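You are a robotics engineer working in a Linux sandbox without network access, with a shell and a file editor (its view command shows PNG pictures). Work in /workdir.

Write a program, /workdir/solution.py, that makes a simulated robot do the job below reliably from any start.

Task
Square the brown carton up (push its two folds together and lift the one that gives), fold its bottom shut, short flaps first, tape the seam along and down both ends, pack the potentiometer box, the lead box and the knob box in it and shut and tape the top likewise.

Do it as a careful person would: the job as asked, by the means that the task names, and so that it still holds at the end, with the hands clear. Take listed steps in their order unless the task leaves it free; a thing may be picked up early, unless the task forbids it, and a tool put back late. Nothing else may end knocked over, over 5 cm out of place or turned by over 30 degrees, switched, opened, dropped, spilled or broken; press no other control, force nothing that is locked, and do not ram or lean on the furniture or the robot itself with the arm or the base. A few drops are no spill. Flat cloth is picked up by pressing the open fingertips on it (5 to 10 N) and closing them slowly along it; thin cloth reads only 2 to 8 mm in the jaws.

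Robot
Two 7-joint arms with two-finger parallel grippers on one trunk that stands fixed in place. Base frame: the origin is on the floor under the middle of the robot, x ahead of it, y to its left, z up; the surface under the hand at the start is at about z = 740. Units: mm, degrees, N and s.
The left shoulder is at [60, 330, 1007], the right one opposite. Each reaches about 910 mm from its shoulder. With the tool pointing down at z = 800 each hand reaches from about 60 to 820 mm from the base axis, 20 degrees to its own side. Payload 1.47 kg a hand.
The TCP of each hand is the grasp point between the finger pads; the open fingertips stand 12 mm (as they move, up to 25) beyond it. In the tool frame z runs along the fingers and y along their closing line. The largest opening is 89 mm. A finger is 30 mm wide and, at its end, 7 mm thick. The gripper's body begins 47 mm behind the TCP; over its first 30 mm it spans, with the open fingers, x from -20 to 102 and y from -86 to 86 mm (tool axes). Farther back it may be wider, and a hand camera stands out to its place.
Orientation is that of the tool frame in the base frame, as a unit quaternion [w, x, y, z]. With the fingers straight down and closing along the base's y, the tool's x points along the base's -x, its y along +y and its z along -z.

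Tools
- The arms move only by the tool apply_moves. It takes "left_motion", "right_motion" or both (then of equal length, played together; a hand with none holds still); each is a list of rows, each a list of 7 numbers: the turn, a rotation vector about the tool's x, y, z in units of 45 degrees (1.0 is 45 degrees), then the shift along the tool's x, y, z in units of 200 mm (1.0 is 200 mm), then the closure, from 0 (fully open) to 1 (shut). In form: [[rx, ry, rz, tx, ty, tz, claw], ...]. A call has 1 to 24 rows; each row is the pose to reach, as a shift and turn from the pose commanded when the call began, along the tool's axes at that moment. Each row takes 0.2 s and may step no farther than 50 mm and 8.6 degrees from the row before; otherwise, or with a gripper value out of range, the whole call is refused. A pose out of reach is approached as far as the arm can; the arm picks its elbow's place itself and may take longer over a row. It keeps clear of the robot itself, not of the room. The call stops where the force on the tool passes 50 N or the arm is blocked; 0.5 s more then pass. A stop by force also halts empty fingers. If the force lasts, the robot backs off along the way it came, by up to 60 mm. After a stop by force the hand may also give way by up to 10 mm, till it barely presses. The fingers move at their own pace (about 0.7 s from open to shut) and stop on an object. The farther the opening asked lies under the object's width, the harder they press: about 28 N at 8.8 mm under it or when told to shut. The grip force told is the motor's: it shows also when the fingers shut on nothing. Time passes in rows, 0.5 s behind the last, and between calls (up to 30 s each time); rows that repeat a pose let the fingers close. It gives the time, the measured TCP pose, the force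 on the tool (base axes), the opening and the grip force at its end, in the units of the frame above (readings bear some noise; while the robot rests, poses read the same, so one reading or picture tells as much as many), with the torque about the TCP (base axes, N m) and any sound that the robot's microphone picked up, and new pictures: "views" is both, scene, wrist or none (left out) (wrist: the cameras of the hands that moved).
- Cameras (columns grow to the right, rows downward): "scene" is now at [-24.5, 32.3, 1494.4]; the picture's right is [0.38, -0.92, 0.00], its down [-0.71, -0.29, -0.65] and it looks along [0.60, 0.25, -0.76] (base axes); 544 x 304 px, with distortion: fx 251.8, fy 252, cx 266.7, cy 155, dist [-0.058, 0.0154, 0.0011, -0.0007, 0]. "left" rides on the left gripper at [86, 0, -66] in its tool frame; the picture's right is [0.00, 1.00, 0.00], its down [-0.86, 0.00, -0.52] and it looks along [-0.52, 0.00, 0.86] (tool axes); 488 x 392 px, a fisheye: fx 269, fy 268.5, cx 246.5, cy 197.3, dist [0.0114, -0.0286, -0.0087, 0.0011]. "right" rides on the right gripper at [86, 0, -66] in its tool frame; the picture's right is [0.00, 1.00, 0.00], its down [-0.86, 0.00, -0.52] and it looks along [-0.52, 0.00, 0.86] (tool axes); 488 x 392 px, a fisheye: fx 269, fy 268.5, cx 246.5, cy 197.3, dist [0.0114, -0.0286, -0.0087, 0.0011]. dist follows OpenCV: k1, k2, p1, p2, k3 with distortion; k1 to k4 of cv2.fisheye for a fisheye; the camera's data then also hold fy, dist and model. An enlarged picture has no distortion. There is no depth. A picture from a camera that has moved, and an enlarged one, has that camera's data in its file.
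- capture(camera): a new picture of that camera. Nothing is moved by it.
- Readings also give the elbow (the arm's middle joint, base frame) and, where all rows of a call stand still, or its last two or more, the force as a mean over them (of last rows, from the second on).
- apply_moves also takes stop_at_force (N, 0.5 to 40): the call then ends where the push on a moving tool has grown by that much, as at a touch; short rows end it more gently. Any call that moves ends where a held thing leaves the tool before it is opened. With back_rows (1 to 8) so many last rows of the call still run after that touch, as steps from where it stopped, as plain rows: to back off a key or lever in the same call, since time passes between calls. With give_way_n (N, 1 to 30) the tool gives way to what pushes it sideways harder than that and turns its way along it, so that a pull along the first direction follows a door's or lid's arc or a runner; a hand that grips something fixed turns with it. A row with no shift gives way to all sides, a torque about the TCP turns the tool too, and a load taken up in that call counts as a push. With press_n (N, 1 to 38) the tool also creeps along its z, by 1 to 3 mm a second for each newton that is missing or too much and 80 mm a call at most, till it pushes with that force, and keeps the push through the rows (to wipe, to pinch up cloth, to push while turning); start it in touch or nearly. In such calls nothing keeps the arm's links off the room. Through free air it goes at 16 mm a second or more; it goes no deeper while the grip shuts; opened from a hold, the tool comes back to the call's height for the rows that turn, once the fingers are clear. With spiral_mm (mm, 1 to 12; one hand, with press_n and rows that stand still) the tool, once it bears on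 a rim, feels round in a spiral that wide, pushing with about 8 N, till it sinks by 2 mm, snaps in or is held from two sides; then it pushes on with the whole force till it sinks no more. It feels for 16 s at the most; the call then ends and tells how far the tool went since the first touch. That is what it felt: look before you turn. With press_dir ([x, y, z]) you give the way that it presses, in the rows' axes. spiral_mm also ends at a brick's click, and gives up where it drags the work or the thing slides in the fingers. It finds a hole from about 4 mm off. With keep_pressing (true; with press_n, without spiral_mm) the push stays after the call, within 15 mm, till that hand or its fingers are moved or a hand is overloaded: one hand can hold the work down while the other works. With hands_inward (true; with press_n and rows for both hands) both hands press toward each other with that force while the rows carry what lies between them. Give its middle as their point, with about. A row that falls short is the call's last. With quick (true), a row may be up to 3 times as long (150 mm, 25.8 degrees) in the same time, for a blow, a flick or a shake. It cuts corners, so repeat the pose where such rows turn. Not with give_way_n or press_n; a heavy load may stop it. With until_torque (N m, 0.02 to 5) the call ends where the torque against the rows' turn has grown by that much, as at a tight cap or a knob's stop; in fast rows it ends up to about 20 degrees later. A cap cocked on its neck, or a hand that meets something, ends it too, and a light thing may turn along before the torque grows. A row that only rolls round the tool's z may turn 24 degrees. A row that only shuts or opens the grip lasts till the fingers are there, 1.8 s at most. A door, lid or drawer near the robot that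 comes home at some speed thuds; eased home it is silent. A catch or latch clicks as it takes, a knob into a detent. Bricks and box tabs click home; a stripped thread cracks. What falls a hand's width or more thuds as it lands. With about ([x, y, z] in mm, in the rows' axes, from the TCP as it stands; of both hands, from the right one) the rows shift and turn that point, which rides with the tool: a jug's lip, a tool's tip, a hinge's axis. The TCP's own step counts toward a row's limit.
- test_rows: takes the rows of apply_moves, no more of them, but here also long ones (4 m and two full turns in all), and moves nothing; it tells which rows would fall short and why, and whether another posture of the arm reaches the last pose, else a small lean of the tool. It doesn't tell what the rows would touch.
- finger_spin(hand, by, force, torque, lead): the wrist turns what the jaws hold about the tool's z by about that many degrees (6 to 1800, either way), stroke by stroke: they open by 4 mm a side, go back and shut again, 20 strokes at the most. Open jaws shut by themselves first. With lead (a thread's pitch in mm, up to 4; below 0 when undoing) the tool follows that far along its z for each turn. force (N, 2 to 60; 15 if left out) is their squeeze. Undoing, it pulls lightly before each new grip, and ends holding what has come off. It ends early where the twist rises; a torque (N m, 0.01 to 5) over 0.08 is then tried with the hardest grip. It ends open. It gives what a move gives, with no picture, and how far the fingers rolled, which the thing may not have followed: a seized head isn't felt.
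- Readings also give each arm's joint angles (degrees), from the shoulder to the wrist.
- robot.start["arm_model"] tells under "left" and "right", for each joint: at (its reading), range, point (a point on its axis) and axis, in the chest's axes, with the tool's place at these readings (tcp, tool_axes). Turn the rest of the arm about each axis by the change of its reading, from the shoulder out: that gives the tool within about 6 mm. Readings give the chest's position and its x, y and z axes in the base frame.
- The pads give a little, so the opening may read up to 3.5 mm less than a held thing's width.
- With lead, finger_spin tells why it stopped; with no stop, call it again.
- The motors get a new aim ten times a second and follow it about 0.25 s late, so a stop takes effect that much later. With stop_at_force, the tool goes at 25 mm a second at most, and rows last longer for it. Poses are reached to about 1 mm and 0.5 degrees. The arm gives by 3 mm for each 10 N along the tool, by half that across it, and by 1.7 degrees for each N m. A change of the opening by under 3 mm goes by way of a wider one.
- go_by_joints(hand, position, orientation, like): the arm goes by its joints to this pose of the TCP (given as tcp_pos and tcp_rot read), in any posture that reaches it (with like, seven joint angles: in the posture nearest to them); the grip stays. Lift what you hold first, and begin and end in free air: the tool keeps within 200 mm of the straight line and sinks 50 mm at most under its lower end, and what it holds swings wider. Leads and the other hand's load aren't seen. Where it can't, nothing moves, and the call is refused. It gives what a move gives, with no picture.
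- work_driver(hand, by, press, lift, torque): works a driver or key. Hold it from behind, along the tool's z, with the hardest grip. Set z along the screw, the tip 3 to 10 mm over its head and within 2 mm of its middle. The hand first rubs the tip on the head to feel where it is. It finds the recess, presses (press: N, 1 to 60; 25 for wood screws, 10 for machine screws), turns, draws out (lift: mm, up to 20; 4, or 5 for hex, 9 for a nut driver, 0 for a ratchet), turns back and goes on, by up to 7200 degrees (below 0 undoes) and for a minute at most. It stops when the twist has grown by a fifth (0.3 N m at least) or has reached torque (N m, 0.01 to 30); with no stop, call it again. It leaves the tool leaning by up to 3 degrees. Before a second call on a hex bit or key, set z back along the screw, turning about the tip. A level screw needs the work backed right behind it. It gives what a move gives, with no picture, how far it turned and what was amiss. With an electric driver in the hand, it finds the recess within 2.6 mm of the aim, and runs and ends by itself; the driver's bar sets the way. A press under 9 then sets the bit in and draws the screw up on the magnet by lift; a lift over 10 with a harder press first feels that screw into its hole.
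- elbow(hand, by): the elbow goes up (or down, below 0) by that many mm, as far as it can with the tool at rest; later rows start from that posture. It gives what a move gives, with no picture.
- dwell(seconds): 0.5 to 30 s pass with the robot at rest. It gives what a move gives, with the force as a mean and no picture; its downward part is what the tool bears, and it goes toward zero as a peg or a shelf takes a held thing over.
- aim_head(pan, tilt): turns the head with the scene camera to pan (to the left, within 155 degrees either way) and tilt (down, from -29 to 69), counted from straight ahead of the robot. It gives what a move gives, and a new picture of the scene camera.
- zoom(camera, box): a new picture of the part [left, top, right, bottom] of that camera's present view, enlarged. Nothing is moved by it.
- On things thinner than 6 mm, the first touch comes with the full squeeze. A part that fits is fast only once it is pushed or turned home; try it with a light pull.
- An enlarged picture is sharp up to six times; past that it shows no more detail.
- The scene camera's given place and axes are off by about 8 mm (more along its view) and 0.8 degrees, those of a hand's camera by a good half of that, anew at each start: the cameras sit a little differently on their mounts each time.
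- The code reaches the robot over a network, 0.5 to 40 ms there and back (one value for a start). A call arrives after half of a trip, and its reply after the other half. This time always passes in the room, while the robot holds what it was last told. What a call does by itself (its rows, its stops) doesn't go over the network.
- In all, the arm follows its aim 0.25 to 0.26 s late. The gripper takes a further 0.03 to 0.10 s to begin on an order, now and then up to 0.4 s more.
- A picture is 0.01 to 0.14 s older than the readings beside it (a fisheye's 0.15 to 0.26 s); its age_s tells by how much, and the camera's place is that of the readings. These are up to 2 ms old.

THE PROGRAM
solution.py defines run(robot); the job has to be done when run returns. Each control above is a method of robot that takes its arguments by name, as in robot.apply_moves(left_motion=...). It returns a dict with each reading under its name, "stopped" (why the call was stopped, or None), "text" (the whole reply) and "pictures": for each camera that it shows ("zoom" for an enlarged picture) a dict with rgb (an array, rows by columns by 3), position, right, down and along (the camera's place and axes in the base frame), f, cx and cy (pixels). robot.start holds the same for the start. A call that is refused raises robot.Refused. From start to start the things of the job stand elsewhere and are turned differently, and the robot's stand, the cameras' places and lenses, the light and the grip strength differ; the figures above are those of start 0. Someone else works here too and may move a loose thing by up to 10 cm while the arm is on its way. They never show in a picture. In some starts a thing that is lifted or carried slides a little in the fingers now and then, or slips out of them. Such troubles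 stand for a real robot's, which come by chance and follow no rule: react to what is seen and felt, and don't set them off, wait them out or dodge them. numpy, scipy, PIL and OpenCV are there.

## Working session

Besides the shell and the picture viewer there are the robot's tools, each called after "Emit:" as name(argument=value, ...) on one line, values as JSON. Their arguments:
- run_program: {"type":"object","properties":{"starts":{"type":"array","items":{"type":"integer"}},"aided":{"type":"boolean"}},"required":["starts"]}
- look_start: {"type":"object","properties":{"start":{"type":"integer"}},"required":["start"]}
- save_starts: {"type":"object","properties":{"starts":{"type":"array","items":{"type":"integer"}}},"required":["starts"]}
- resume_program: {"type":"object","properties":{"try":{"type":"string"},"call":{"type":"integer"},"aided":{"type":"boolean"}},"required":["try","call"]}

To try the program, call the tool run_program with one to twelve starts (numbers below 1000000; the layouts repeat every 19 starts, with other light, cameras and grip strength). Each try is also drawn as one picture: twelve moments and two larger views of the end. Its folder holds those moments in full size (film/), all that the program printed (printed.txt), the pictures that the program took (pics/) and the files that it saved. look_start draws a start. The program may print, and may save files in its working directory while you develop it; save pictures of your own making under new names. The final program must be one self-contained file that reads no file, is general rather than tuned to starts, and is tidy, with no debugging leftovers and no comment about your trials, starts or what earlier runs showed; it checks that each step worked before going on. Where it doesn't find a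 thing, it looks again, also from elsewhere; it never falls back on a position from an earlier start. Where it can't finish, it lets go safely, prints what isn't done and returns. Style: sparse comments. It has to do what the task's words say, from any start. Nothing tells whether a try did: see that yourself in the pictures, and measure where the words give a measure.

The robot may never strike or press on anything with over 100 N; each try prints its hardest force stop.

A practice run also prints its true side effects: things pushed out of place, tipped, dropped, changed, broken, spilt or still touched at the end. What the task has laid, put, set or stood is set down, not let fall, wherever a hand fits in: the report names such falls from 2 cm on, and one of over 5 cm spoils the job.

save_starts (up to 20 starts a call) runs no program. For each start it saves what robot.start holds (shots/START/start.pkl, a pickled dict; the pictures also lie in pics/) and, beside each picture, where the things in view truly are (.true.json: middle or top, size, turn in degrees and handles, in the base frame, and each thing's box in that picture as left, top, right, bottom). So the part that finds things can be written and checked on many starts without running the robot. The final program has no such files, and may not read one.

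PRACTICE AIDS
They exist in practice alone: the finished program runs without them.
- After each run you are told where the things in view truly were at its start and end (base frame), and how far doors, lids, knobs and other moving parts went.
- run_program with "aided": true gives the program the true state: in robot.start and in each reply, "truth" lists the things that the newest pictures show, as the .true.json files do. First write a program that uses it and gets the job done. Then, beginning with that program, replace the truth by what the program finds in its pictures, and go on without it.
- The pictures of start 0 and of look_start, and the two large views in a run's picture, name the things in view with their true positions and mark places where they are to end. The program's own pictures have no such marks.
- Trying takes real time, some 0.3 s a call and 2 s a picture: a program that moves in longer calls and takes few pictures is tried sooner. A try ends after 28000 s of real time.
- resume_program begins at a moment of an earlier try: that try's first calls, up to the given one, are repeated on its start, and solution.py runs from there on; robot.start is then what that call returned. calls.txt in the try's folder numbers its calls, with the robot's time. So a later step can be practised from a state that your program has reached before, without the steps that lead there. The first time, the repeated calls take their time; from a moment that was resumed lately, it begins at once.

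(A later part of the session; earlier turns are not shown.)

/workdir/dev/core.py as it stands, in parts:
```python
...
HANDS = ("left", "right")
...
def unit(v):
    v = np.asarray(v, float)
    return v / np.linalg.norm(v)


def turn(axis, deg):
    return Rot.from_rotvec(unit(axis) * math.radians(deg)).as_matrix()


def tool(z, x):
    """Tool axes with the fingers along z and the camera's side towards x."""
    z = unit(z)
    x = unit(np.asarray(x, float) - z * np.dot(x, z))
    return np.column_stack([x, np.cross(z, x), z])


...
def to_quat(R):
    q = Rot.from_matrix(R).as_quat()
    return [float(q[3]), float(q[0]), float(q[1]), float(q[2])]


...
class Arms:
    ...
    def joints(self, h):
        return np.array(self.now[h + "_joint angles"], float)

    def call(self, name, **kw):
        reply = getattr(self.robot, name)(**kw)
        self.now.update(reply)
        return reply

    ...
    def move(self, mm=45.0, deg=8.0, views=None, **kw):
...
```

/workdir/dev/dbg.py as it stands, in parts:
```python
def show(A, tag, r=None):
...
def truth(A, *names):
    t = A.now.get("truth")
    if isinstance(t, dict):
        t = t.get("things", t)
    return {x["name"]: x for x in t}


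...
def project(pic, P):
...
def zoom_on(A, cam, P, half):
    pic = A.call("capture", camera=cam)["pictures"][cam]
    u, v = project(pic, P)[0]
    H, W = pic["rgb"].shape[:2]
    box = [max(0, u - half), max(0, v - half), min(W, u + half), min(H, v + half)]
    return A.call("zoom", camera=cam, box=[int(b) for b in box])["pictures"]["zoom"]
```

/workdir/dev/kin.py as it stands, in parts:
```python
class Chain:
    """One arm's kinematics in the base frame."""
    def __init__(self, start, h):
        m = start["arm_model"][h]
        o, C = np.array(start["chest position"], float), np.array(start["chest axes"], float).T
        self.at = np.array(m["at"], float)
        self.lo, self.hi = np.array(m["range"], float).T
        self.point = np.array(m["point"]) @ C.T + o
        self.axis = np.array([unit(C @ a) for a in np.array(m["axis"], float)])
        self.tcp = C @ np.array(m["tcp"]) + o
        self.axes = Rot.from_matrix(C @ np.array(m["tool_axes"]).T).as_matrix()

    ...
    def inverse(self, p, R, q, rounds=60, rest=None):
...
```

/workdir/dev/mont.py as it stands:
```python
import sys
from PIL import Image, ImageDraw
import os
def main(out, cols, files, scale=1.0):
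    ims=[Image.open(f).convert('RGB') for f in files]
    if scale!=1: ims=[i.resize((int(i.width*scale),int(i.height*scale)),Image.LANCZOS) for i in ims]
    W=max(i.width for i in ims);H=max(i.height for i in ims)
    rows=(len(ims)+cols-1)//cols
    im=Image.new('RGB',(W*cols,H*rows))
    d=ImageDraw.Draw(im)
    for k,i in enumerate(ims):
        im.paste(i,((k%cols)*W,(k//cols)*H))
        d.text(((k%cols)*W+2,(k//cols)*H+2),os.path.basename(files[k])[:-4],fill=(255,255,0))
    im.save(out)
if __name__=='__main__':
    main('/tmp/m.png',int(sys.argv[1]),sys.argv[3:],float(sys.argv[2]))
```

Emit:
run_program(starts=[3])

```text
start 3: the program ran to its end; ended at 27 s after 25 calls; force stops 0; side effects: none; picture: runs/004_start3/film.png
truly, at the start (base frame, mm): brown carton middle [418.0, 37.0, 742.0], turned -90.0 degrees; potentiometer box middle [280.0, 212.0, 760.0], turned 80.0 degrees; brown carton inside top [373.0, 37.0, 818.0], turned -90.0 degrees; lead box middle [473.0, 255.0, 760.0], turned 47.0 degrees; knob box middle [639.0, 287.0, 760.0], turned -114.0 degrees; brown carton left top flap middle [503.0, 73.0, 748.0], turned to 0.0 degrees (shut 90.0, open 0.0); brown carton front top flap middle [507.0, 37.0, 742.0], turned to 0.0 degrees (shut 90.0, open 0.0); brown carton left wall middle [418.0, 73.0, 748.0], turned to 2.0 degrees (shut 90.0, open 0.0); brown carton back top flap middle [507.0, -113.0, 751.0], turned to 0.0 degrees (shut 90.0, open 0.0); brown carton back wall middle [418.0, -112.0, 751.0], turned to 178.0 degrees (shut 90.0, open 0.0); brown carton left bottom flap middle [333.0, 73.0, 748.0], turned to 0.0 degrees (shut 90.0, open 0.0); brown carton front bottom flap middle [329.0, 37.0, 742.0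], turned to 0.0 degrees (shut 90.0, open 0.0); brown carton back bottom flap middle [329.0, -112.0, 751.0], turned to 0.0 degrees (shut 90.0, open 0.0); carton leaflet middle [797.0, -38.0, 873.0], turned -90.0 degrees; red tape gun middle [447.0, -374.0, 769.0], turned 10.0 degrees
truly, at the end (base frame, mm): brown carton middle [418.0, 37.0, 742.0], turned -90.0 degrees; potentiometer box middle [280.0, 212.0, 760.0], turned 80.0 degrees; brown carton inside top [373.0, 37.0, 818.0], turned -90.0 degrees; lead box middle [473.0, 255.0, 760.0], turned 47.0 degrees; knob box middle [639.0, 287.0, 760.0], turned -114.0 degrees; red tape gun middle [447.0, -374.0, 769.0], turned 10.0 degrees; brown carton right bottom flap middle [333.0, -148.0, 744.0], turned to -0.0 degrees (shut 90.0, open 0.0); brown carton right wall middle [418.0, -148.0, 744.0], turned to 2.0 degrees (shut 90.0, open 0.0); brown carton back bottom flap middle [329.0, -112.0, 751.0], turned to 0.0 degrees (shut 90.0, open 0.0); brown carton back wall middle [418.0, -112.0, 751.0], turned to 178.0 degrees (shut 90.0, open 0.0); red test lead middle [371.0, -715.0, 743.0]; brown carton right top flap middle [503.0, -148.0, 744.0], turned to -0.0 degrees (shut 90.0, open 0.0); red plug middle [503.0, -683.0, 746.0], turned -90.0 degrees; brown carton back top flap middle [507.0, -113.0, 751.0], turned to 0.0 degrees (shut 90.0, open 0.0); red plug middle [503.0, -747.0, 746.0], turned -90.0 degrees
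truly, parts that move: brown carton left top flap turns from 90 (shut) to 0 (open) degrees: 0 at the start, 0 to 0 on the way, 0 at the end; brown carton front top flap turns from 90 (shut) to 0 (open) degrees: 0 at the start, 0 to 0 on the way, 0 at the end; brown carton left wall turns from 90 (shut) to 0 (open) degrees: 2 at the start, 2 to 2 on the way, 2 at the end; brown carton back top flap turns from 90 (shut) to 0 (open) degrees: 0 at the start, 0 to 0 on the way, 0 at the end; brown carton back wall turns from 90 (shut) to 0 (open) degrees: 178 at the start, 178 to 178 on the way, 178 at the end; brown carton left bottom flap turns from 90 (shut) to 0 (open) degrees: 0 at the start, 0 to 0 on the way, 0 at the end; brown carton front bottom flap turns from 90 (shut) to 0 (open) degrees: 0 at the start, 0 to 0 on the way, 0 at the end; brown carton back bottom flap turns from 90 (shut) to 0 (open) degrees: 0 at the start, 0 to 0 on the way, 0 at the end
look t=4.9 | l p=[400.4, 398.0, 1100.3] e=[0.4, -2.0, 0.3]/0.0 F=[0.0, 0.3, -0.2] w=88.8 | r p=[439.8, -374.2, 1002.3] e=[-1.0, -0.2, 1.0]/0.2 F=[-0.5, 0.6, 0.9] w=89.1
[  81.1  -12.9  -80.4  110.7  -11.6   91.6 -175. ] ["right joints allow a turn about the tool's z of: [350.0, -60.0]"]
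look t=7.3 | l p=[400.3, 398.0, 1100.3] e=[0.3, -2.0, 0.3]/0.0 F=[1.0, -0.2, -0.7] w=88.8 | r p=[580.1, -394.3, 874.5] e=[3.9, -0.3, -0.5]/0.3 F=[-0.4, 0.9, -0.4] w=89.1
[ 125.7  -46.9 -115.4   91.4  -36.7   84.1 -163.5] ["right joints allow a turn about the tool's z of: [360.0, -20.0]"]
look t=10.4 | l p=[400.3, 398.1, 1100.3] e=[0.3, -1.9, 0.3]/0.0 F=[0.6, 0.8, -0.3] w=88.8 | r p=[452.8, -367.3, 869.2] e=[-2.4, 2.1, -2.2]/0.1 F=[0.7, 0.6, -0.2] w=89.1
[ 110.   -38.6 -103.9  114.2  -31.5   85.7 -158. ] ["right joints allow a turn about the tool's z of: [350.0, -40.0]"]
look t=12.9 | l p=[400.3, 398.2, 1100.3] e=[0.3, -1.8, 0.3]/0.0 F=[-0.7, 0.4, 0.4] w=88.8 | r p=[570.9, -486.1, 929.8] e=[-12.0, 7.6, 77.9]/3.7 F=[0.5, 1.5, -0.2] w=89.1
[ 130.1  -92.   -58.1   39.5  -63.7  134.3 -175.2] ['right hand out of reach, approached as far as the arm can: row 9 (row 9: joint 7 at its end (1 is at the shoulder); short by 13.0 mm and 4.0 degrees)', "right joints allow a turn about the tool's z of: [360.0, 0.0]"]
look t=17.1 | l p=[400.3, 398.0, 1100.3] e=[0.3, -2.0, 0.3]/0.0 F=[0.1, 0.3, 0.0] w=88.8 | r p=[549.5, -289.9, 858.4] e=[2.6, -0.0, -0.7]/0.4 F=[-0.6, 0.7, -0.1] w=89.1
[ 148.8  -78.7  -89.3   97.6  -95.2  135.  -118. ] ["right joints allow a turn about the tool's z of: [300.0, -50.0]"]
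look t=19.7 | l p=[400.3, 398.1, 1100.3] e=[0.3, -1.9, 0.3]/0.0 F=[-0.4, -0.2, 0.6] w=88.8 | r p=[397.4, -257.3, 873.3] e=[-0.2, -1.6, 2.0]/0.3 F=[0.5, -0.8, 0.8] w=89.1
[142.8 -80.  -81.3 121.7 -73.  139.6 -90.4] ["right joints allow a turn about the tool's z of: [290.0, -90.0]"]
look t=24.1 | l p=[400.3, 398.0, 1100.3] e=[0.3, -2.0, 0.3]/0.0 F=[0.5, -1.1, -0.3] w=88.8 | r p=[436.1, -487.1, 864.9] e=[-2.6, 1.2, 0.8]/0.5 F=[0.3, 0.0, 0.3] w=89.1
[  93.1 -107.8  -72.    89.8  -50.2  123.1 -166.5] ["right joints allow a turn about the tool's z of: [360.0, -10.0]"]
look t=27.3 | l p=[400.3, 398.1, 1100.3] e=[0.3, -1.9, 0.3]/0.0 F=[0.3, -0.5, -0.3] w=88.8 | r p=[289.2, -404.1, 909.7] e=[4.1, 0.4, -1.0]/0.4 F=[-0.5, 0.8, -0.4] w=89.1
[  19.6 -107.1  -62.9  172.2  -57.3   84.  -163.3] ["right joints allow a turn about the tool's z of: [360.0, -10.0]"]
```

```bash
cd /workdir; python3 dev/mont.py 4 0.85 runs/004_start3/pics/*_zoom.png
```

```text
(no output)
```

View /tmp/m.png

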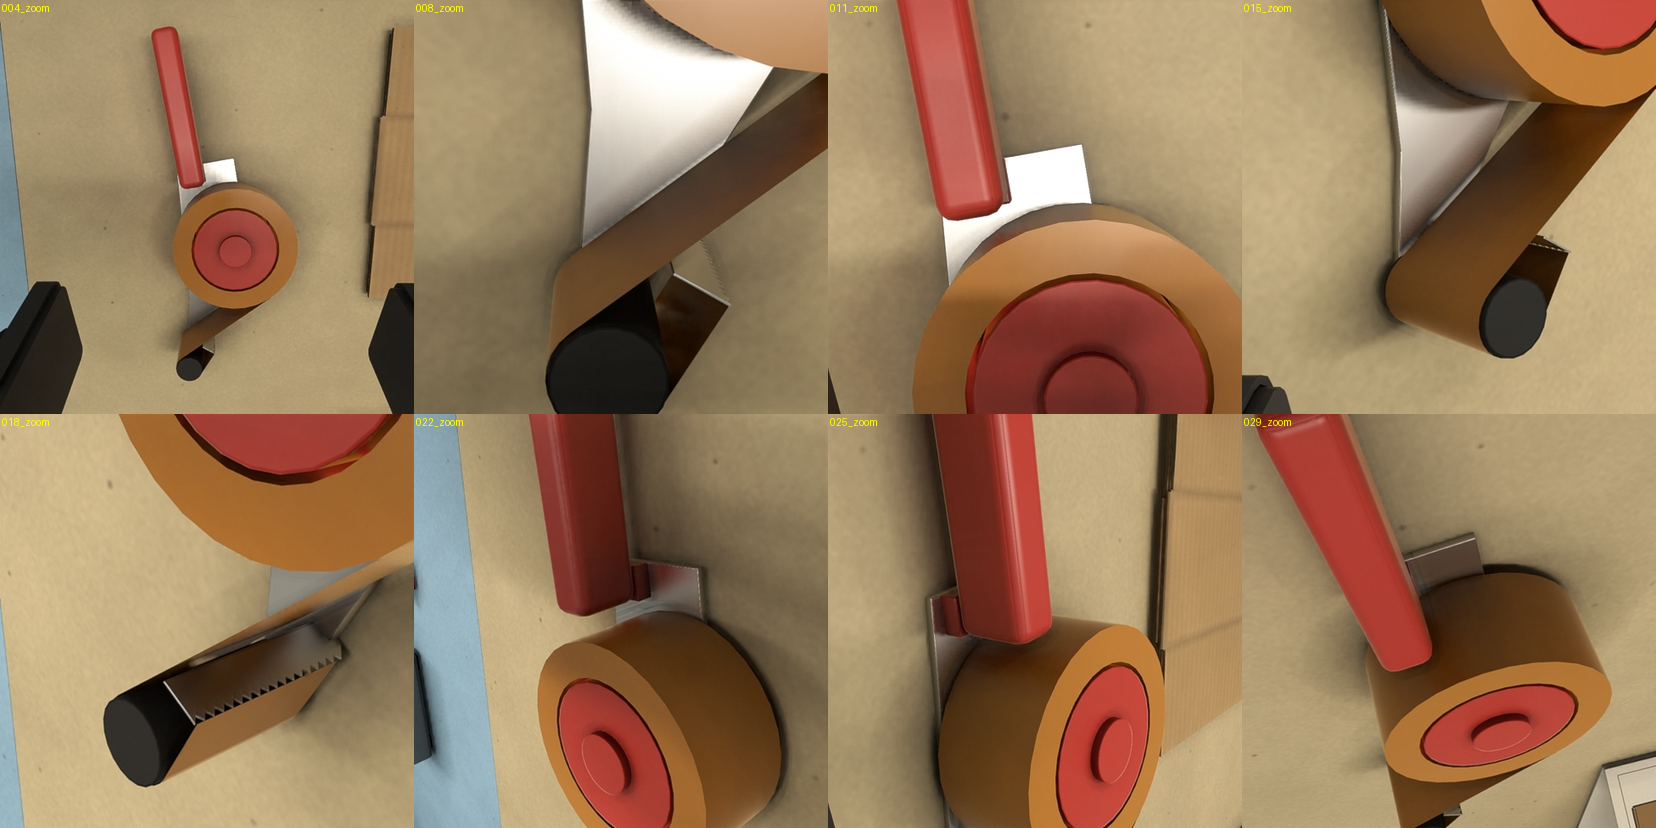

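```bash
cd /workdir; cat > dev/off.py <<'E'
exec(open('/workdir/dev/core.py').read()); exec(open('/workdir/dev/kin.py').read()); exec(open('/workdir/dev/dbg.py').read())
import json,glob,pickle
from PIL import Image
def load(path):
    d=json.load(open(path[:-4]+'.json'))
    d={k:(np.array(v) if isinstance(v,list) else v) for k,v in d.items()}
    d['rgb']=np.array(Image.open(path).convert('RGB'))
    return d
def ortho(pic,o,a,b,ra,rb,s):
    us=np.arange(ra[0],ra[1],1/s); vs=np.arange(rb[1],rb[0],-1/s)
    P=o+us[None,:,None]*a+vs[:,None,None]*b
    uv=project(pic,P.reshape(-1,3)).reshape(len(vs),len(us),2).astype(np.float32)
    im=cv2.remap(pic['rgb'],uv[...,0],uv[...,1],cv2.INTER_CUBIC)
    return im
def grid(im,ra,rb,s,step=10):
    im=im.copy(); g=im.copy()
    for u in range(int(np.ceil(ra[0]/step))*step,int(ra[1]),step):
        x=int((u-ra[0])*s); cv2.line(g,(x,0),(x,im.shape[0]),(0,255,255),1)
        if u%(2*step)==0: cv2.putText(im,str(u),(x,12),0,0.4,(0,0,255),1);cv2.putText(g,str(u),(x,12),0,0.4,(0,0,255),1)
    for v in range(int(np.ceil(rb[0]/step))*step,int(rb[1]),step):
        y=int((rb[1]-v)*s); cv2.line(g,(0,y),(im.shape[1],y),(0,255,255),1)
        if v%(2*step)==0: cv2.putText(im,str(v),(0,y),0,0.4,(0,0,255),1);cv2.putText(g,str(v),(0,y),0,0.4,(0,0,255),1)
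    return cv2.addWeighted(im,0.75,g,0.25,0)
def ray(pic,u,v):
    return unit(pic['along']+pic['right']*(u-pic['cx'])/pic['f']+pic['down']*(v-pic['cy'])/pic['f'])
def tri(obs):
    Am=np.zeros((3,3));bb=np.zeros(3)
    for pic,u,v in obs:
        d=ray(pic,u,v);M=np.eye(3)-np.outer(d,d);Am+=M;bb+=M@pic['position']
    return np.linalg.solve(Am,bb)
E
cat > /tmp/t.py <<'E'
exec(open('/workdir/dev/off.py').read())
G=np.array([447.,-374,740]);a=turn(Z,10)@X;b=np.cross(Z,a)
P={int(f[-12:-9]):load(f) for f in glob.glob('/workdir/runs/004_start3/pics/*_zoom.png')}
ra,rb=(-170,170),(-70,70)
ims=[grid(ortho(P[4],G+Z*z,a,b,ra,rb,4),ra,rb,4) for z in (54,)]
Image.fromarray(np.vstack(ims)).save('/tmp/m.png')
def T(*o):
    p=tri([(P[k],(x-(i%4)*414)/.85,(y-(i//4)*414)/.85) for k,x,y in o for i in [sorted(P).index(k)]])-G
    return np.round([p@a,p@b,p[2]],1)
print('roller top',T((4,189,369),(8,606,385),(15,1512,317),(18,136,738)))
print('blade tip top',T((4,214,350),(8,729,304),(15,1567,251),(18,196,723)))
print('blade root top',T((8,674,274),(18,164,682)))
print('hub',T((4,235,251),(11,1090,393),(22,604,762),(25,1112,750),(29,1502,732)))
print('handle front top',T((4,191,183),(11,972,209),(22,571,608),(25,1033,635),(29,1407,660)))
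print('plate corner',T((4,234,158),(11,1081,145),(22,698,569),(29,1474,534)))
E
python3 /tmp/t.py
```

```text
roller top [143.3 -44.2  53.6]
blade tip top [130.8 -17.5  53. ]
blade root top [122.5 -27.7  51.7]
hub [37.  16.5 56.9]
handle front top [-25.1 -11.1  42.2]
plate corner [-38.3  31.    1.3]
```

View /tmp/m.png

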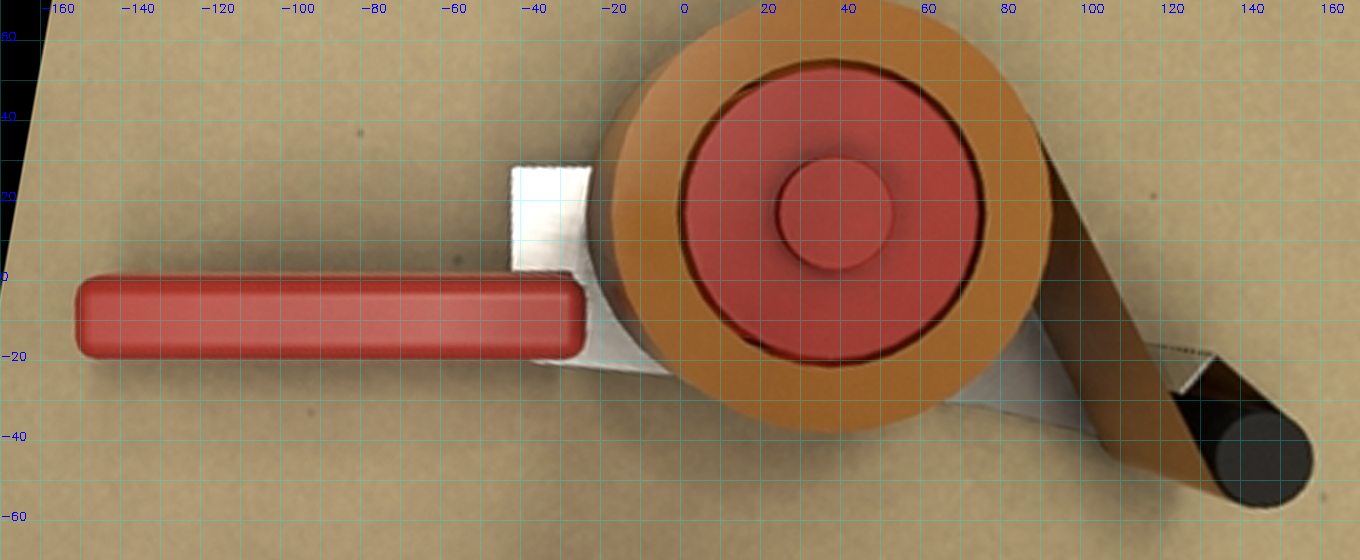

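```bash
cd /workdir
cat >> dev/dbg.py <<'E'


def by_joints(A, h, p, R, like=None):
    kw = {} if like is None else {"like": [float(v) for v in like]}
    r = A.call("go_by_joints", hand=h, position=[float(v) for v in p], orientation=to_quat(R), **kw)
    A.cmd[h] = (np.array(p, float), R)
    return r


def extra(r):
    return [l for l in r["text"].split("\n") if not l.startswith(("left_", "right_", "chest", "head", "clock")) and "joints allow" not in l]
E
cat > dev/e1.py <<'E'


def run(robot):
    A = Arms(robot)
    K = {h: Chain(robot.start, h) for h in HANDS}
    D = tool(-Z, -X)
    r = A.move(right=[(np.array([400., -330, 1100]), D)], left=[(np.array([400., 400, 1100]), D)])
    A.call("aim_head", pan=0, tilt=45)
    cam = A.now["pictures"]["scene"]
    P = cam["position"] + 620 * cam["along"] - 60 * Y
    for xh in (-cam["along"], -cam["down"]):
        R = tool(-Y, xh)
        q, e = K["left"].inverse(P, R, np.array([0, 0, 0, 110, 60, 60, 0.]))
        r = by_joints(A, "left", P, R, q)
        show(A, "j", r); print(q.round(), e, A.joints("left"), extra(r))
        for c in (0, 0.5, 1):
            A.move(left=[(None, None, c)] * 5)
            show(A, "c")
            zoom_on(A, "scene", P + 80 * Y, 62)
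E
cat dev/core.py dev/kin.py dev/dbg.py dev/e1.py > solution.py
```

```text
(no output)
```

Emit:
run_program(starts=[17])

```text
start 17: the program ran to its end; ended at 24 s after 22 calls; force stops 0; side effects: none; picture: runs/005_start17/film.png
truly, at the start (base frame, mm): brown carton middle [468.0, 87.0, 742.0], turned -90.0 degrees; potentiometer box middle [353.0, 400.0, 760.0], turned 176.0 degrees; brown carton inside top [423.0, 87.0, 818.0], turned -90.0 degrees; lead box middle [492.0, 354.0, 760.0], turned 102.0 degrees; knob box middle [649.0, 271.0, 760.0], turned 50.0 degrees; brown carton back wall middle [468.0, -62.0, 751.0], turned to 178.0 degrees (shut 90.0, open 0.0); brown carton back bottom flap middle [379.0, -62.0, 751.0], turned to 0.0 degrees (shut 90.0, open 0.0); brown carton back top flap middle [557.0, -62.0, 751.0], turned to 0.0 degrees (shut 90.0, open 0.0); brown carton left wall middle [468.0, 123.0, 748.0], turned to 2.0 degrees (shut 90.0, open 0.0); brown carton front bottom flap middle [379.0, 87.0, 742.0], turned to 0.0 degrees (shut 90.0, open 0.0); brown carton front top flap middle [557.0, 87.0, 742.0], turned to 0.0 degrees (shut 90.0, open 0.0); brown carton left bottom flap middle [383.0, 123.0, 748.0], turned to 0.0 degrees (shut 90.0, open 0.0); brown carton left top flap middle [553.0, 123.0, 748.0], turned to 0.0 degrees (shut 90.0, open 0.0); red tape gun middle [497.0, -324.0, 769.0], turned 10.0 degrees; carton leaflet middle [847.0, 13.0, 873.0], turned -90.0 degrees
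truly, at the end (base frame, mm): brown carton middle [468.0, 87.0, 742.0], turned -90.0 degrees; potentiometer box middle [353.0, 400.0, 760.0], turned 176.0 degrees; brown carton inside top [423.0, 87.0, 818.0], turned -90.0 degrees; lead box middle [492.0, 354.0, 760.0], turned 102.0 degrees; knob box middle [649.0, 271.0, 760.0], turned 50.0 degrees; brown carton back wall middle [468.0, -62.0, 751.0], turned to 178.0 degrees (shut 90.0, open 0.0); brown carton back bottom flap middle [379.0, -62.0, 751.0], turned to 0.0 degrees (shut 90.0, open 0.0); brown carton right bottom flap middle [383.0, -98.0, 744.0], turned to -0.0 degrees (shut 90.0, open 0.0); brown carton right wall middle [468.0, -98.0, 744.0], turned to 2.0 degrees (shut 90.0, open 0.0); brown carton back top flap middle [557.0, -62.0, 751.0], turned to 0.0 degrees (shut 90.0, open 0.0); red tape gun middle [497.0, -324.0, 769.0], turned 10.0 degrees; brown carton front bottom flap middle [379.0, 87.0, 742.0], turned to 0.0 degrees (shut 90.0, open 0.0); brown carton left bottom flap middle [383.0, 123.0, 748.0], turned to 0.0 degrees (shut 90.0, open 0.0); brown carton left wall middle [468.0, 123.0, 748.0], turned to 2.0 degrees (shut 90.0, open 0.0); brown carton front top flap middle [557.0, 87.0, 742.0], turned to 0.0 degrees (shut 90.0, open 0.0); brown carton left top flap middle [553.0, 123.0, 748.0], turned to 0.0 degrees (shut 90.0, open 0.0)
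truly, parts that move: brown carton back wall turns from 90 (shut) to 0 (open) degrees: 178 at the start, 178 to 178 on the way, 178 at the end; brown carton back bottom flap turns from 90 (shut) to 0 (open) degrees: 0 at the start, 0 to 0 on the way, 0 at the end; brown carton back top flap turns from 90 (shut) to 0 (open) degrees: 0 at the start, 0 to 0 on the way, 0 at the end; brown carton left wall turns from 90 (shut) to 0 (open) degrees: 2 at the start, 2 to 2 on the way, 2 at the end; brown carton front bottom flap turns from 90 (shut) to 0 (open) degrees: 0 at the start, 0 to 0 on the way, 0 at the end; brown carton front top flap turns from 90 (shut) to 0 (open) degrees: 0 at the start, 0 to 0 on the way, 0 at the end; brown carton left bottom flap turns from 90 (shut) to 0 (open) degrees: 0 at the start, 0 to 0 on the way, 0 at the end; brown carton left top flap turns from 90 (shut) to 0 (open) degrees: 0 at the start, 0 to 0 on the way, 0 at the end
j t=10.2 | l p=[424.0, -60.3, 1062.3] e=[-0.3, -0.1, 0.0]/0.0 F=[-0.5, 0.1, 0.3] w=88.9 | r p=[401.3, -329.4, 1098.2] e=[1.3, 0.6, -1.8]/0.0 F=[-0.1, 0.1, 0.0] w=88.7
[  13.   -2.   12.  136.  108.   73. -174.] 39.00894323899563 [ -71.1  -62.3   80.9  141.4  145.9  119.8 -153.5] []
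c t=11.7 | l p=[424.0, -60.2, 1062.5] e=[-0.3, -0.0, 0.2]/0.0 F=[0.0, -0.2, 0.5] w=88.9 | r p=[401.4, -329.4, 1098.2] e=[1.4, 0.6, -1.8]/0.0 F=[-0.2, 1.1, -0.9] w=88.7
c t=13.7 | l p=[424.0, -60.2, 1062.5] e=[-0.3, -0.0, 0.2]/0.2 F=[-0.2, -0.2, 1.1] w=44.1 | r p=[401.4, -329.4, 1098.2] e=[1.4, 0.6, -1.8]/0.0 F=[0.1, 0.3, -0.4] w=88.7
c t=15.6 | l p=[424.0, -60.2, 1062.5] e=[-0.3, -0.0, 0.2]/0.2 F=[0.1, -0.9, 0.3] w=0.0 | r p=[401.4, -329.4, 1098.2] e=[1.4, 0.6, -1.8]/0.0 F=[0.2, 0.6, 0.3] w=88.7
j t=18.0 | l p=[424.3, -60.6, 1061.8] e=[0.0, -0.4, -0.5]/0.3 F=[-0.7, -0.4, 0.0] w=0.0 | r p=[401.4, -329.5, 1098.2] e=[1.4, 0.5, -1.8]/0.0 F=[1.1, 0.1, -0.1] w=88.7
[ 15.  -2.  10. 136. 108.  73. -92.] 0.0020156946198130977 [ 11.   -1.5  13.6 135.9 108.3  73.1 -92. ] []
c t=20.1 | l p=[424.1, -60.1, 1062.1] e=[-0.2, 0.1, -0.2]/0.1 F=[0.2, -0.4, -0.6] w=88.6 | r p=[401.4, -329.4, 1098.2] e=[1.4, 0.6, -1.8]/0.0 F=[0.0, 0.2, 0.7] w=88.7
c t=22.1 | l p=[424.1, -60.1, 1062.1] e=[-0.2, 0.1, -0.2]/0.1 F=[-0.2, -0.1, 0.0] w=44.4 | r p=[401.4, -329.4, 1098.2] e=[1.4, 0.6, -1.8]/0.0 F=[0.5, 0.0, 0.1] w=88.7
c t=24.0 | l p=[424.1, -60.1, 1062.1] e=[-0.2, 0.1, -0.2]/0.1 F=[-0.1, 0.1, 0.2] w=0.1 | r p=[401.4, -329.4, 1098.2] e=[1.4, 0.6, -1.8]/0.0 F=[0.2, -0.8, 0.1] w=88.7
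```

```bash
cd /workdir; cat > /tmp/t.py <<'E'
exec(open('/workdir/dev/off.py').read())
F=sorted(glob.glob('/workdir/runs/005_start17/pics/*_zoom.png'))
sc=load(sorted(glob.glob('/workdir/runs/005_start17/pics/*_scene.png'))[1])
P=np.array([424.1,-60.2,1062.3])
ra,rb=(-230,40),(-110,110)
ims=[]
for i,f in enumerate(F):
    pic=load(f)
    R=tool(-Y,-sc['along'] if i<3 else -sc['down'])
    ims.append(grid(ortho(pic,P,R[:,2],R[:,1] if i<3 else R[:,0],ra,rb,2),ra,rb,2,20))
Image.fromarray(np.vstack([np.hstack(ims[:3]),np.hstack(ims[3:])])).save('/tmp/m.png')
E
python3 /tmp/t.py
```

```text
(no output)
```

View /tmp/m.png

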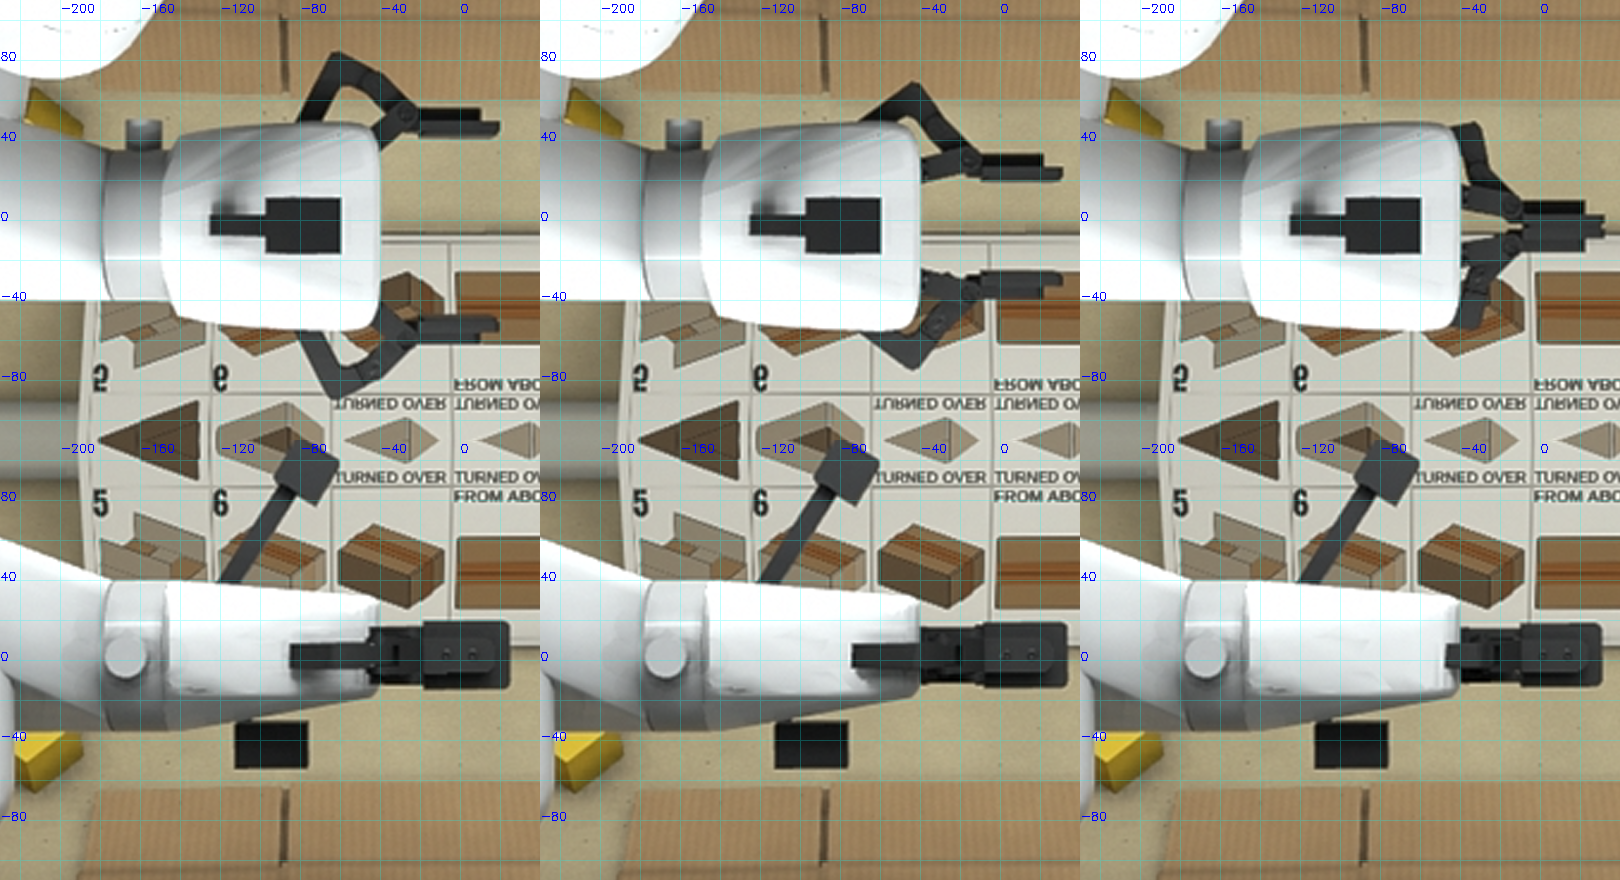

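```bash
cd /workdir
cat >> dev/dbg.py <<'E'


def parts(A, tag=""):
    T = truth(A)
    s = tag
    for n, t in sorted(T.items()):
        if "now" in t:
            s += " %s=%.0f" % ("".join(w[0] for w in n.split()[2:]).replace("bb", "Bb").replace("bt", "Bt"), t["now"])
    c = T.get("brown carton")
    if c:
        s += " carton %s yaw %s tilt %s z %s" % (c["centre"], c["yaw"], c["tilt"], c["foot_top_z"])
    print(s)


def snap(A, tag="", cam="scene"):
    A.call("capture", camera=cam)
    parts(A, tag)


def posture(K, p, R, seed):
    return K.inverse(p, R, np.array(seed, float), rest=np.array(seed, float))
E
cat > dev/e1.py <<'E'


def run(robot):
    A = Arms(robot)
    K = {h: Chain(robot.start, h) for h in HANDS}
    A.call("aim_head", pan=0, tilt=52)
    RL, RR = turn(X, -12) @ tool(-Z, Y), tool(-Z, -Y)
    print(RL.round(2))
    xl, yl, yr = 468, 197.5, -172
    corner = np.array([-15., 0, 12])
    pl = np.array([xl, yl + 6, 740 + 7.5]) - RL @ corner
    pr = np.array([xl, yr - 8, 741.5]) - RR @ corner
    for h, p, R, seed in (("left", pl, RL, [0, 10, 0, 110, 0, 60, 90]), ("right", pr, RR, [20, 10, 0, 110, 0, 60, 110])):
        q, e = posture(K[h], p + 150 * Z, R, seed)
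        r = by_joints(A, h, p + 150 * Z, R, q)
        print(q.round(), e, A.joints(h), extra(r))
    r = A.move(left=[(pl + 15 * Z,)], right=[(pr + 15 * Z,)])
    r = A.move(left=[(pl,)], right=[(pr,)], stop_at_force=5)
    show(A, "down", r)
    r = A.move(right=[(pr + 30 * Y,)], stop_at_force=6, mm=2)
    show(A, "touch", r); print(extra(r)); snap(A)
    p0 = A.cmd["right"][0]
    def arc(al):
        a, a0 = math.radians(al), math.radians(2)
        return p0 + 149 * ((math.cos(a0) - math.cos(a)) * Y + (math.sin(a) - math.sin(a0)) * Z)
    al = 2
    for nxt in (6, 12, 20, 35, 50, 70, 90):
        r = A.move(right=[(arc(x),) for x in np.linspace(al, nxt, 5)[1:]])
        al = nxt
        show(A, "arc %d" % al, r); snap(A)
    r = A.move(right=[(arc(90) - 15 * Y,)], mm=5); show(A, "back", r); snap(A)
    r = A.move(right=[(arc(90) - 60 * Y,)], mm=10); show(A, "back", r); snap(A)
    A.call("dwell", seconds=5); snap(A)
E
cat dev/core.py dev/kin.py dev/dbg.py dev/e1.py > solution.py
```

```text
(no output)
```

Emit:
run_program(starts=[17], aided=true)

```text
start 17: the program ran to its end; ended at 32 s after 27 calls; force stops 0; side effects: carton back is still touched; carton left is still touched; picture: runs/006_start17/film.png
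truly, at the start (base frame, mm): brown carton middle [468.0, 87.0, 742.0], turned -90.0 degrees; potentiometer box middle [353.0, 400.0, 760.0], turned 176.0 degrees; brown carton inside top [423.0, 87.0, 818.0], turned -90.0 degrees; lead box middle [492.0, 354.0, 760.0], turned 102.0 degrees; knob box middle [649.0, 271.0, 760.0], turned 50.0 degrees; brown carton back wall middle [468.0, -62.0, 751.0], turned to 178.0 degrees (shut 90.0, open 0.0); brown carton back bottom flap middle [379.0, -62.0, 751.0], turned to 0.0 degrees (shut 90.0, open 0.0); brown carton back top flap middle [557.0, -62.0, 751.0], turned to 0.0 degrees (shut 90.0, open 0.0); brown carton left wall middle [468.0, 123.0, 748.0], turned to 2.0 degrees (shut 90.0, open 0.0); brown carton front bottom flap middle [379.0, 87.0, 742.0], turned to 0.0 degrees (shut 90.0, open 0.0); brown carton front top flap middle [557.0, 87.0, 742.0], turned to 0.0 degrees (shut 90.0, open 0.0); brown carton left bottom flap middle [383.0, 123.0, 748.0], turned to 0.0 degrees (shut 90.0, open 0.0); brown carton left top flap middle [553.0, 123.0, 748.0], turned to 0.0 degrees (shut 90.0, open 0.0); red tape gun middle [497.0, -324.0, 769.0], turned 10.0 degrees; carton leaflet middle [847.0, 13.0, 873.0], turned -90.0 degrees
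truly, at the end (base frame, mm): brown carton middle [467.0, 94.0, 742.0], turned -90.0 degrees; potentiometer box middle [353.0, 400.0, 760.0], turned 176.0 degrees; brown carton inside top [422.0, 94.0, 818.0], turned -90.0 degrees; lead box middle [492.0, 354.0, 760.0], turned 102.0 degrees; knob box middle [649.0, 271.0, 760.0], turned 50.0 degrees; brown carton left wall middle [466.0, 176.0, 814.0], turned to 67.0 degrees (shut 90.0, open 0.0); brown carton right wall middle [467.0, -47.0, 812.0], turned to 67.0 degrees (shut 90.0, open 0.0); brown carton left top flap middle [551.0, 176.0, 813.0], turned to 0.4 degrees (shut 90.0, open 0.0); brown carton left bottom flap middle [381.0, 176.0, 814.0], turned to 0.0 degrees (shut 90.0, open 0.0); brown carton back wall middle [467.0, 35.0, 884.0], turned to 113.0 degrees (shut 90.0, open 0.0); brown carton right top flap middle [552.0, -47.0, 812.0], turned to -0.0 degrees (shut 90.0, open 0.0); brown carton right bottom flap middle [382.0, -47.0, 812.0], turned to -0.1 degrees (shut 90.0, open 0.0); brown carton back top flap middle [555.0, 36.0, 884.0], turned to 0.0 degrees (shut 90.0, open 0.0); brown carton back bottom flap middle [378.0, 35.0, 884.0], turned to 0.0 degrees (shut 90.0, open 0.0); brown carton front top flap middle [555.0, 94.0, 742.0], turned to 0.2 degrees (shut 90.0, open 0.0); brown carton front bottom flap middle [378.0, 94.0, 742.0], turned to 0.0 degrees (shut 90.0, open 0.0)
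truly, parts that move: brown carton back wall turns from 90 (shut) to 0 (open) degrees: 178 at the start, 76.1 to 178 on the way, 113 at the end; brown carton back bottom flap turns from 90 (shut) to 0 (open) degrees: 0 at the start, 0 to 0 on the way, 0 at the end; brown carton back top flap turns from 90 (shut) to 0 (open) degrees: 0 at the start, 0 to 0 on the way, 0 at the end; brown carton left wall turns from 90 (shut) to 0 (open) degrees: 2 at the start, 2 to 103.9 on the way, 67 at the end; brown carton front bottom flap turns from 90 (shut) to 0 (open) degrees: 0 at the start, 0 to 0 on the way, 0 at the end; brown carton front top flap turns from 90 (shut) to 0 (open) degrees: 0 at the start, 0 to 0.2 on the way, 0.2 at the end; brown carton left bottom flap turns from 90 (shut) to 0 (open) degrees: 0 at the start, 0 to 0 on the way, 0 at the end; brown carton left top flap turns from 90 (shut) to 0 (open) degrees: 0 at the start, 0 to 0.4 on the way, 0.4 at the end
f=0 ftf=0 lbf=0 ltf=0 lw=2 carton [466.0, 97.0, 742.0] yaw -90.0 tilt 0 z [740.0, 743.0]
arc 12 t=16.9 | l p=[467.9, 223.8, 755.2] e=[-0.1, 1.7, 0.1]/0.1 F=[1.4, 2.4, 0.3] w=88.9 | r p=[467.3, -176.2, 779.0] e=[1.4, -1.4, 0.4]/0.2 F=[0.0, -2.4, -0.5] w=88.7
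 Bbf=0 Btf=0 bw=178 fbf=0 ftf=0 lbf=0 ltf=0 lw=2 carton [467.0, 98.0, 746.0] yaw -89.0 tilt 2 z [740.0, 753.0]
arc 20 t=18.2 | l p=[468.0, 225.7, 755.1] e=[0.0, 3.6, 0.0]/0.3 F=[0.0, 6.0, 0.4] w=88.9 | r p=[467.3, -172.7, 797.8] e=[1.4, -3.6, -0.8]/0.3 F=[0.0, -6.5, 0.8] w=88.7
 Bbf=0 Btf=0 bw=178 fbf=0 ftf=0 lbf=0 ltf=0 lw=2 carton [467.0, 100.0, 752.0] yaw -89.0 tilt 5 z [740.0, 764.0]
arc 35 t=19.6 | l p=[468.2, 230.8, 755.0] e=[0.2, 8.7, -0.1]/0.6 F=[-0.7, 14.9, 0.0] w=88.9 | r p=[468.8, -161.0, 833.3] e=[2.9, -9.9, 0.2]/0.7 F=[0.5, -17.9, 2.5] w=88.7
 Bbf=0 Btf=0 bw=178 fbf=0 ftf=0 lbf=0 ltf=0 lw=2 carton [467.0, 107.0, 763.0] yaw -89.0 tilt 11 z [740.0, 785.0]
arc 50 t=20.9 | l p=[467.5, 225.8, 755.0] e=[-0.5, 3.7, -0.1]/0.4 F=[0.3, 5.1, -0.2] w=88.9 | r p=[467.2, -125.9, 862.4] e=[1.3, -1.0, 0.7]/0.3 F=[0.1, -3.8, 1.1] w=88.7
 Bbf=0 Btf=0 bw=130 fbf=0 ftf=0 lbf=0 ltf=0 lw=50 rbf=-0 carton [466.0, 97.0, 742.0] yaw -90.0 tilt 0 z [740.0, 743.0]
arc 70 t=22.2 | l p=[467.9, 224.9, 755.1] e=[-0.1, 2.8, 0.0]/0.1 F=[0.2, 4.1, 0.7] w=88.9 | r p=[467.7, -80.4, 886.2] e=[1.8, -0.3, -1.4]/0.2 F=[0.7, -2.6, 1.3] w=88.7
 Bbf=0 Btf=0 bw=108 fbf=0 ftf=0 lbf=0 ltf=0 lw=72 rbf=-0 carton [466.0, 95.0, 742.0] yaw -90.0 tilt 0 z [740.0, 744.0]
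arc 90 t=23.5 | l p=[469.3, 229.3, 755.5] e=[1.3, 7.2, 0.4]/2.0 F=[0.4, 12.2, -0.5] w=88.9 | r p=[469.0, -36.9, 895.1] e=[3.1, -7.8, -1.5]/0.7 F=[-0.6, -12.2, 0.8] w=88.7
 Bbf=0 Btf=0 bw=76 fbf=0 ftf=0 lbf=0 ltf=0 lw=104 rbf=-0 rw=104 carton [468.0, 58.0, 746.0] yaw -90.0 tilt 0 z [743.0, 748.0]
back t=24.6 | l p=[468.5, 224.9, 755.3] e=[0.5, 2.8, 0.2]/0.8 F=[1.3, 4.3, 0.3] w=88.9 | r p=[467.7, -46.6, 895.7] e=[1.8, -2.5, -0.9]/0.3 F=[0.9, -3.4, 0.4] w=88.7
 Bbf=0 Btf=0 bw=81 fbf=0 ftf=0 lbf=0 ltf=0 lw=99 rbf=-0 rw=99 carton [467.0, 59.0, 743.0] yaw -90.0 tilt 0 z [741.0, 746.0]
back t=26.2 | l p=[467.7, 223.4, 755.3] e=[-0.3, 1.3, 0.2]/0.1 F=[0.6, 0.2, 0.1] w=88.9 | r p=[467.3, -89.4, 895.5] e=[1.4, -0.3, -1.1]/0.0 F=[-0.1, -0.3, 0.2] w=88.7
 Bbf=0 Btf=0 bw=113 fbf=0 ftf=0 lbf=0 ltf=0 lw=67 rbf=-0 carton [467.0, 94.0, 742.0] yaw -90.0 tilt 0 z [740.0, 744.0]
 Bbf=0 Btf=0 bw=113 fbf=0 ftf=0 lbf=0 ltf=0 lw=67 rbf=-0 carton [467.0, 94.0, 742.0] yaw -90.0 tilt 0 z [740.0, 744.0]
```

```bash
cd /workdir; head -14 runs/006_start17/printed.txt | cut -c1-260; ls runs/006_start17/film
```

```text
[[ 0.    1.    0.  ]
 [ 0.98  0.   -0.21]
 [-0.21  0.   -0.98]]
[  6.  -6.   4. 135.  16.  50.  90.] 0.05196758726761036 [  6.   -5.8   3.9 135.   16.   49.8  89.4] []
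[ 19.  -3.  -1. 131.  -0.  52. 108.] 0.040257113342636174 [ 16.4  -2.8   1.9 131.2   0.   51.8 108.3] []
down t=11.3 | l p=[468.0, 222.1, 755.1] e=[0.0, 0.0, 0.0]/0.0 F=[0.7, 0.0, 0.6] w=88.9 | r p=[469.3, -194.0, 758.5] e=[0.0, 0.0, 0.0]/0.0 F=[0.2, -0.2, 0.3] w=88.7 STOP stopped in row 1 (left hand): the force on the tool changed by as much as was asked; the co
touch t=14.2 | l p=[467.5, 223.3, 755.1] e=[-0.5, 1.2, 0.0]/0.1 F=[-0.3, 1.5, 1.3] w=88.9 | r p=[465.9, -178.0, 752.8] e=[0.0, 0.0, 0.0]/0.0 F=[0.6, -0.5, 0.4] w=88.7 STOP stopped in row 12 (right hand): the force on the tool changed by as much as was asked; t
["stopped in row 12 (right hand): the force on the tool changed by as much as was asked; the commanded pose now lies on the row's line, as far along as the tool got"]
 Bbf=0 Btf=0 bw=178 fbf=0 ftf=0 lbf=0 ltf=0 lw=2 carton [466.0, 97.0, 742.0] yaw -90.0 tilt 0 z [740.0, 745.0]
arc 6 t=15.6 | l p=[467.9, 223.2, 755.2] e=[-0.1, 1.1, 0.1]/0.0 F=[-0.2, -0.3, 0.4] w=88.9 | r p=[466.4, -178.0, 762.8] e=[0.5, -0.7, -0.4]/0.0 F=[0.2, -0.2, 0.0] w=88.7
 Bbf=0 Btf=0 bw=178 fbf=0 ftf=0 lbf=0 ltf=0 lw=2 carton [466.0, 97.0, 742.0] yaw -90.0 tilt 0 z [740.0, 743.0]
arc 12 t=16.9 | l p=[467.9, 223.8, 755.2] e=[-0.1, 1.7, 0.1]/0.1 F=[1.4, 2.4, 0.3] w=88.9 | r p=[467.3, -176.2, 779.0] e=[1.4, -1.4, 0.4]/0.2 F=[0.0, -2.4, -0.5] w=88.7
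 Bbf=0 Btf=0 bw=178 fbf=0 ftf=0 lbf=0 ltf=0 lw=2 carton [467.0, 98.0, 746.0] yaw -89.0 tilt 2 z [740.0, 753.0]
arc 20 t=18.2 | l p=[468.0, 225.7, 755.1] e=[0.0, 3.6, 0.0]/0.3 F=[0.0, 6.0, 0.4] w=88.9 | r p=[467.3, -172.7, 797.8] e=[1.4, -3.6, -0.8]/0.3 F=[0.0, -6.5, 0.8] w=88.7
00_0s.png
01_1s.png
02_14s.png
03_14s.png
04_17s.png
05_18s.png
06_21s.png
07_22s.png
08_25s.png
09_26s.png
10_32s.png
11_32s.png
```

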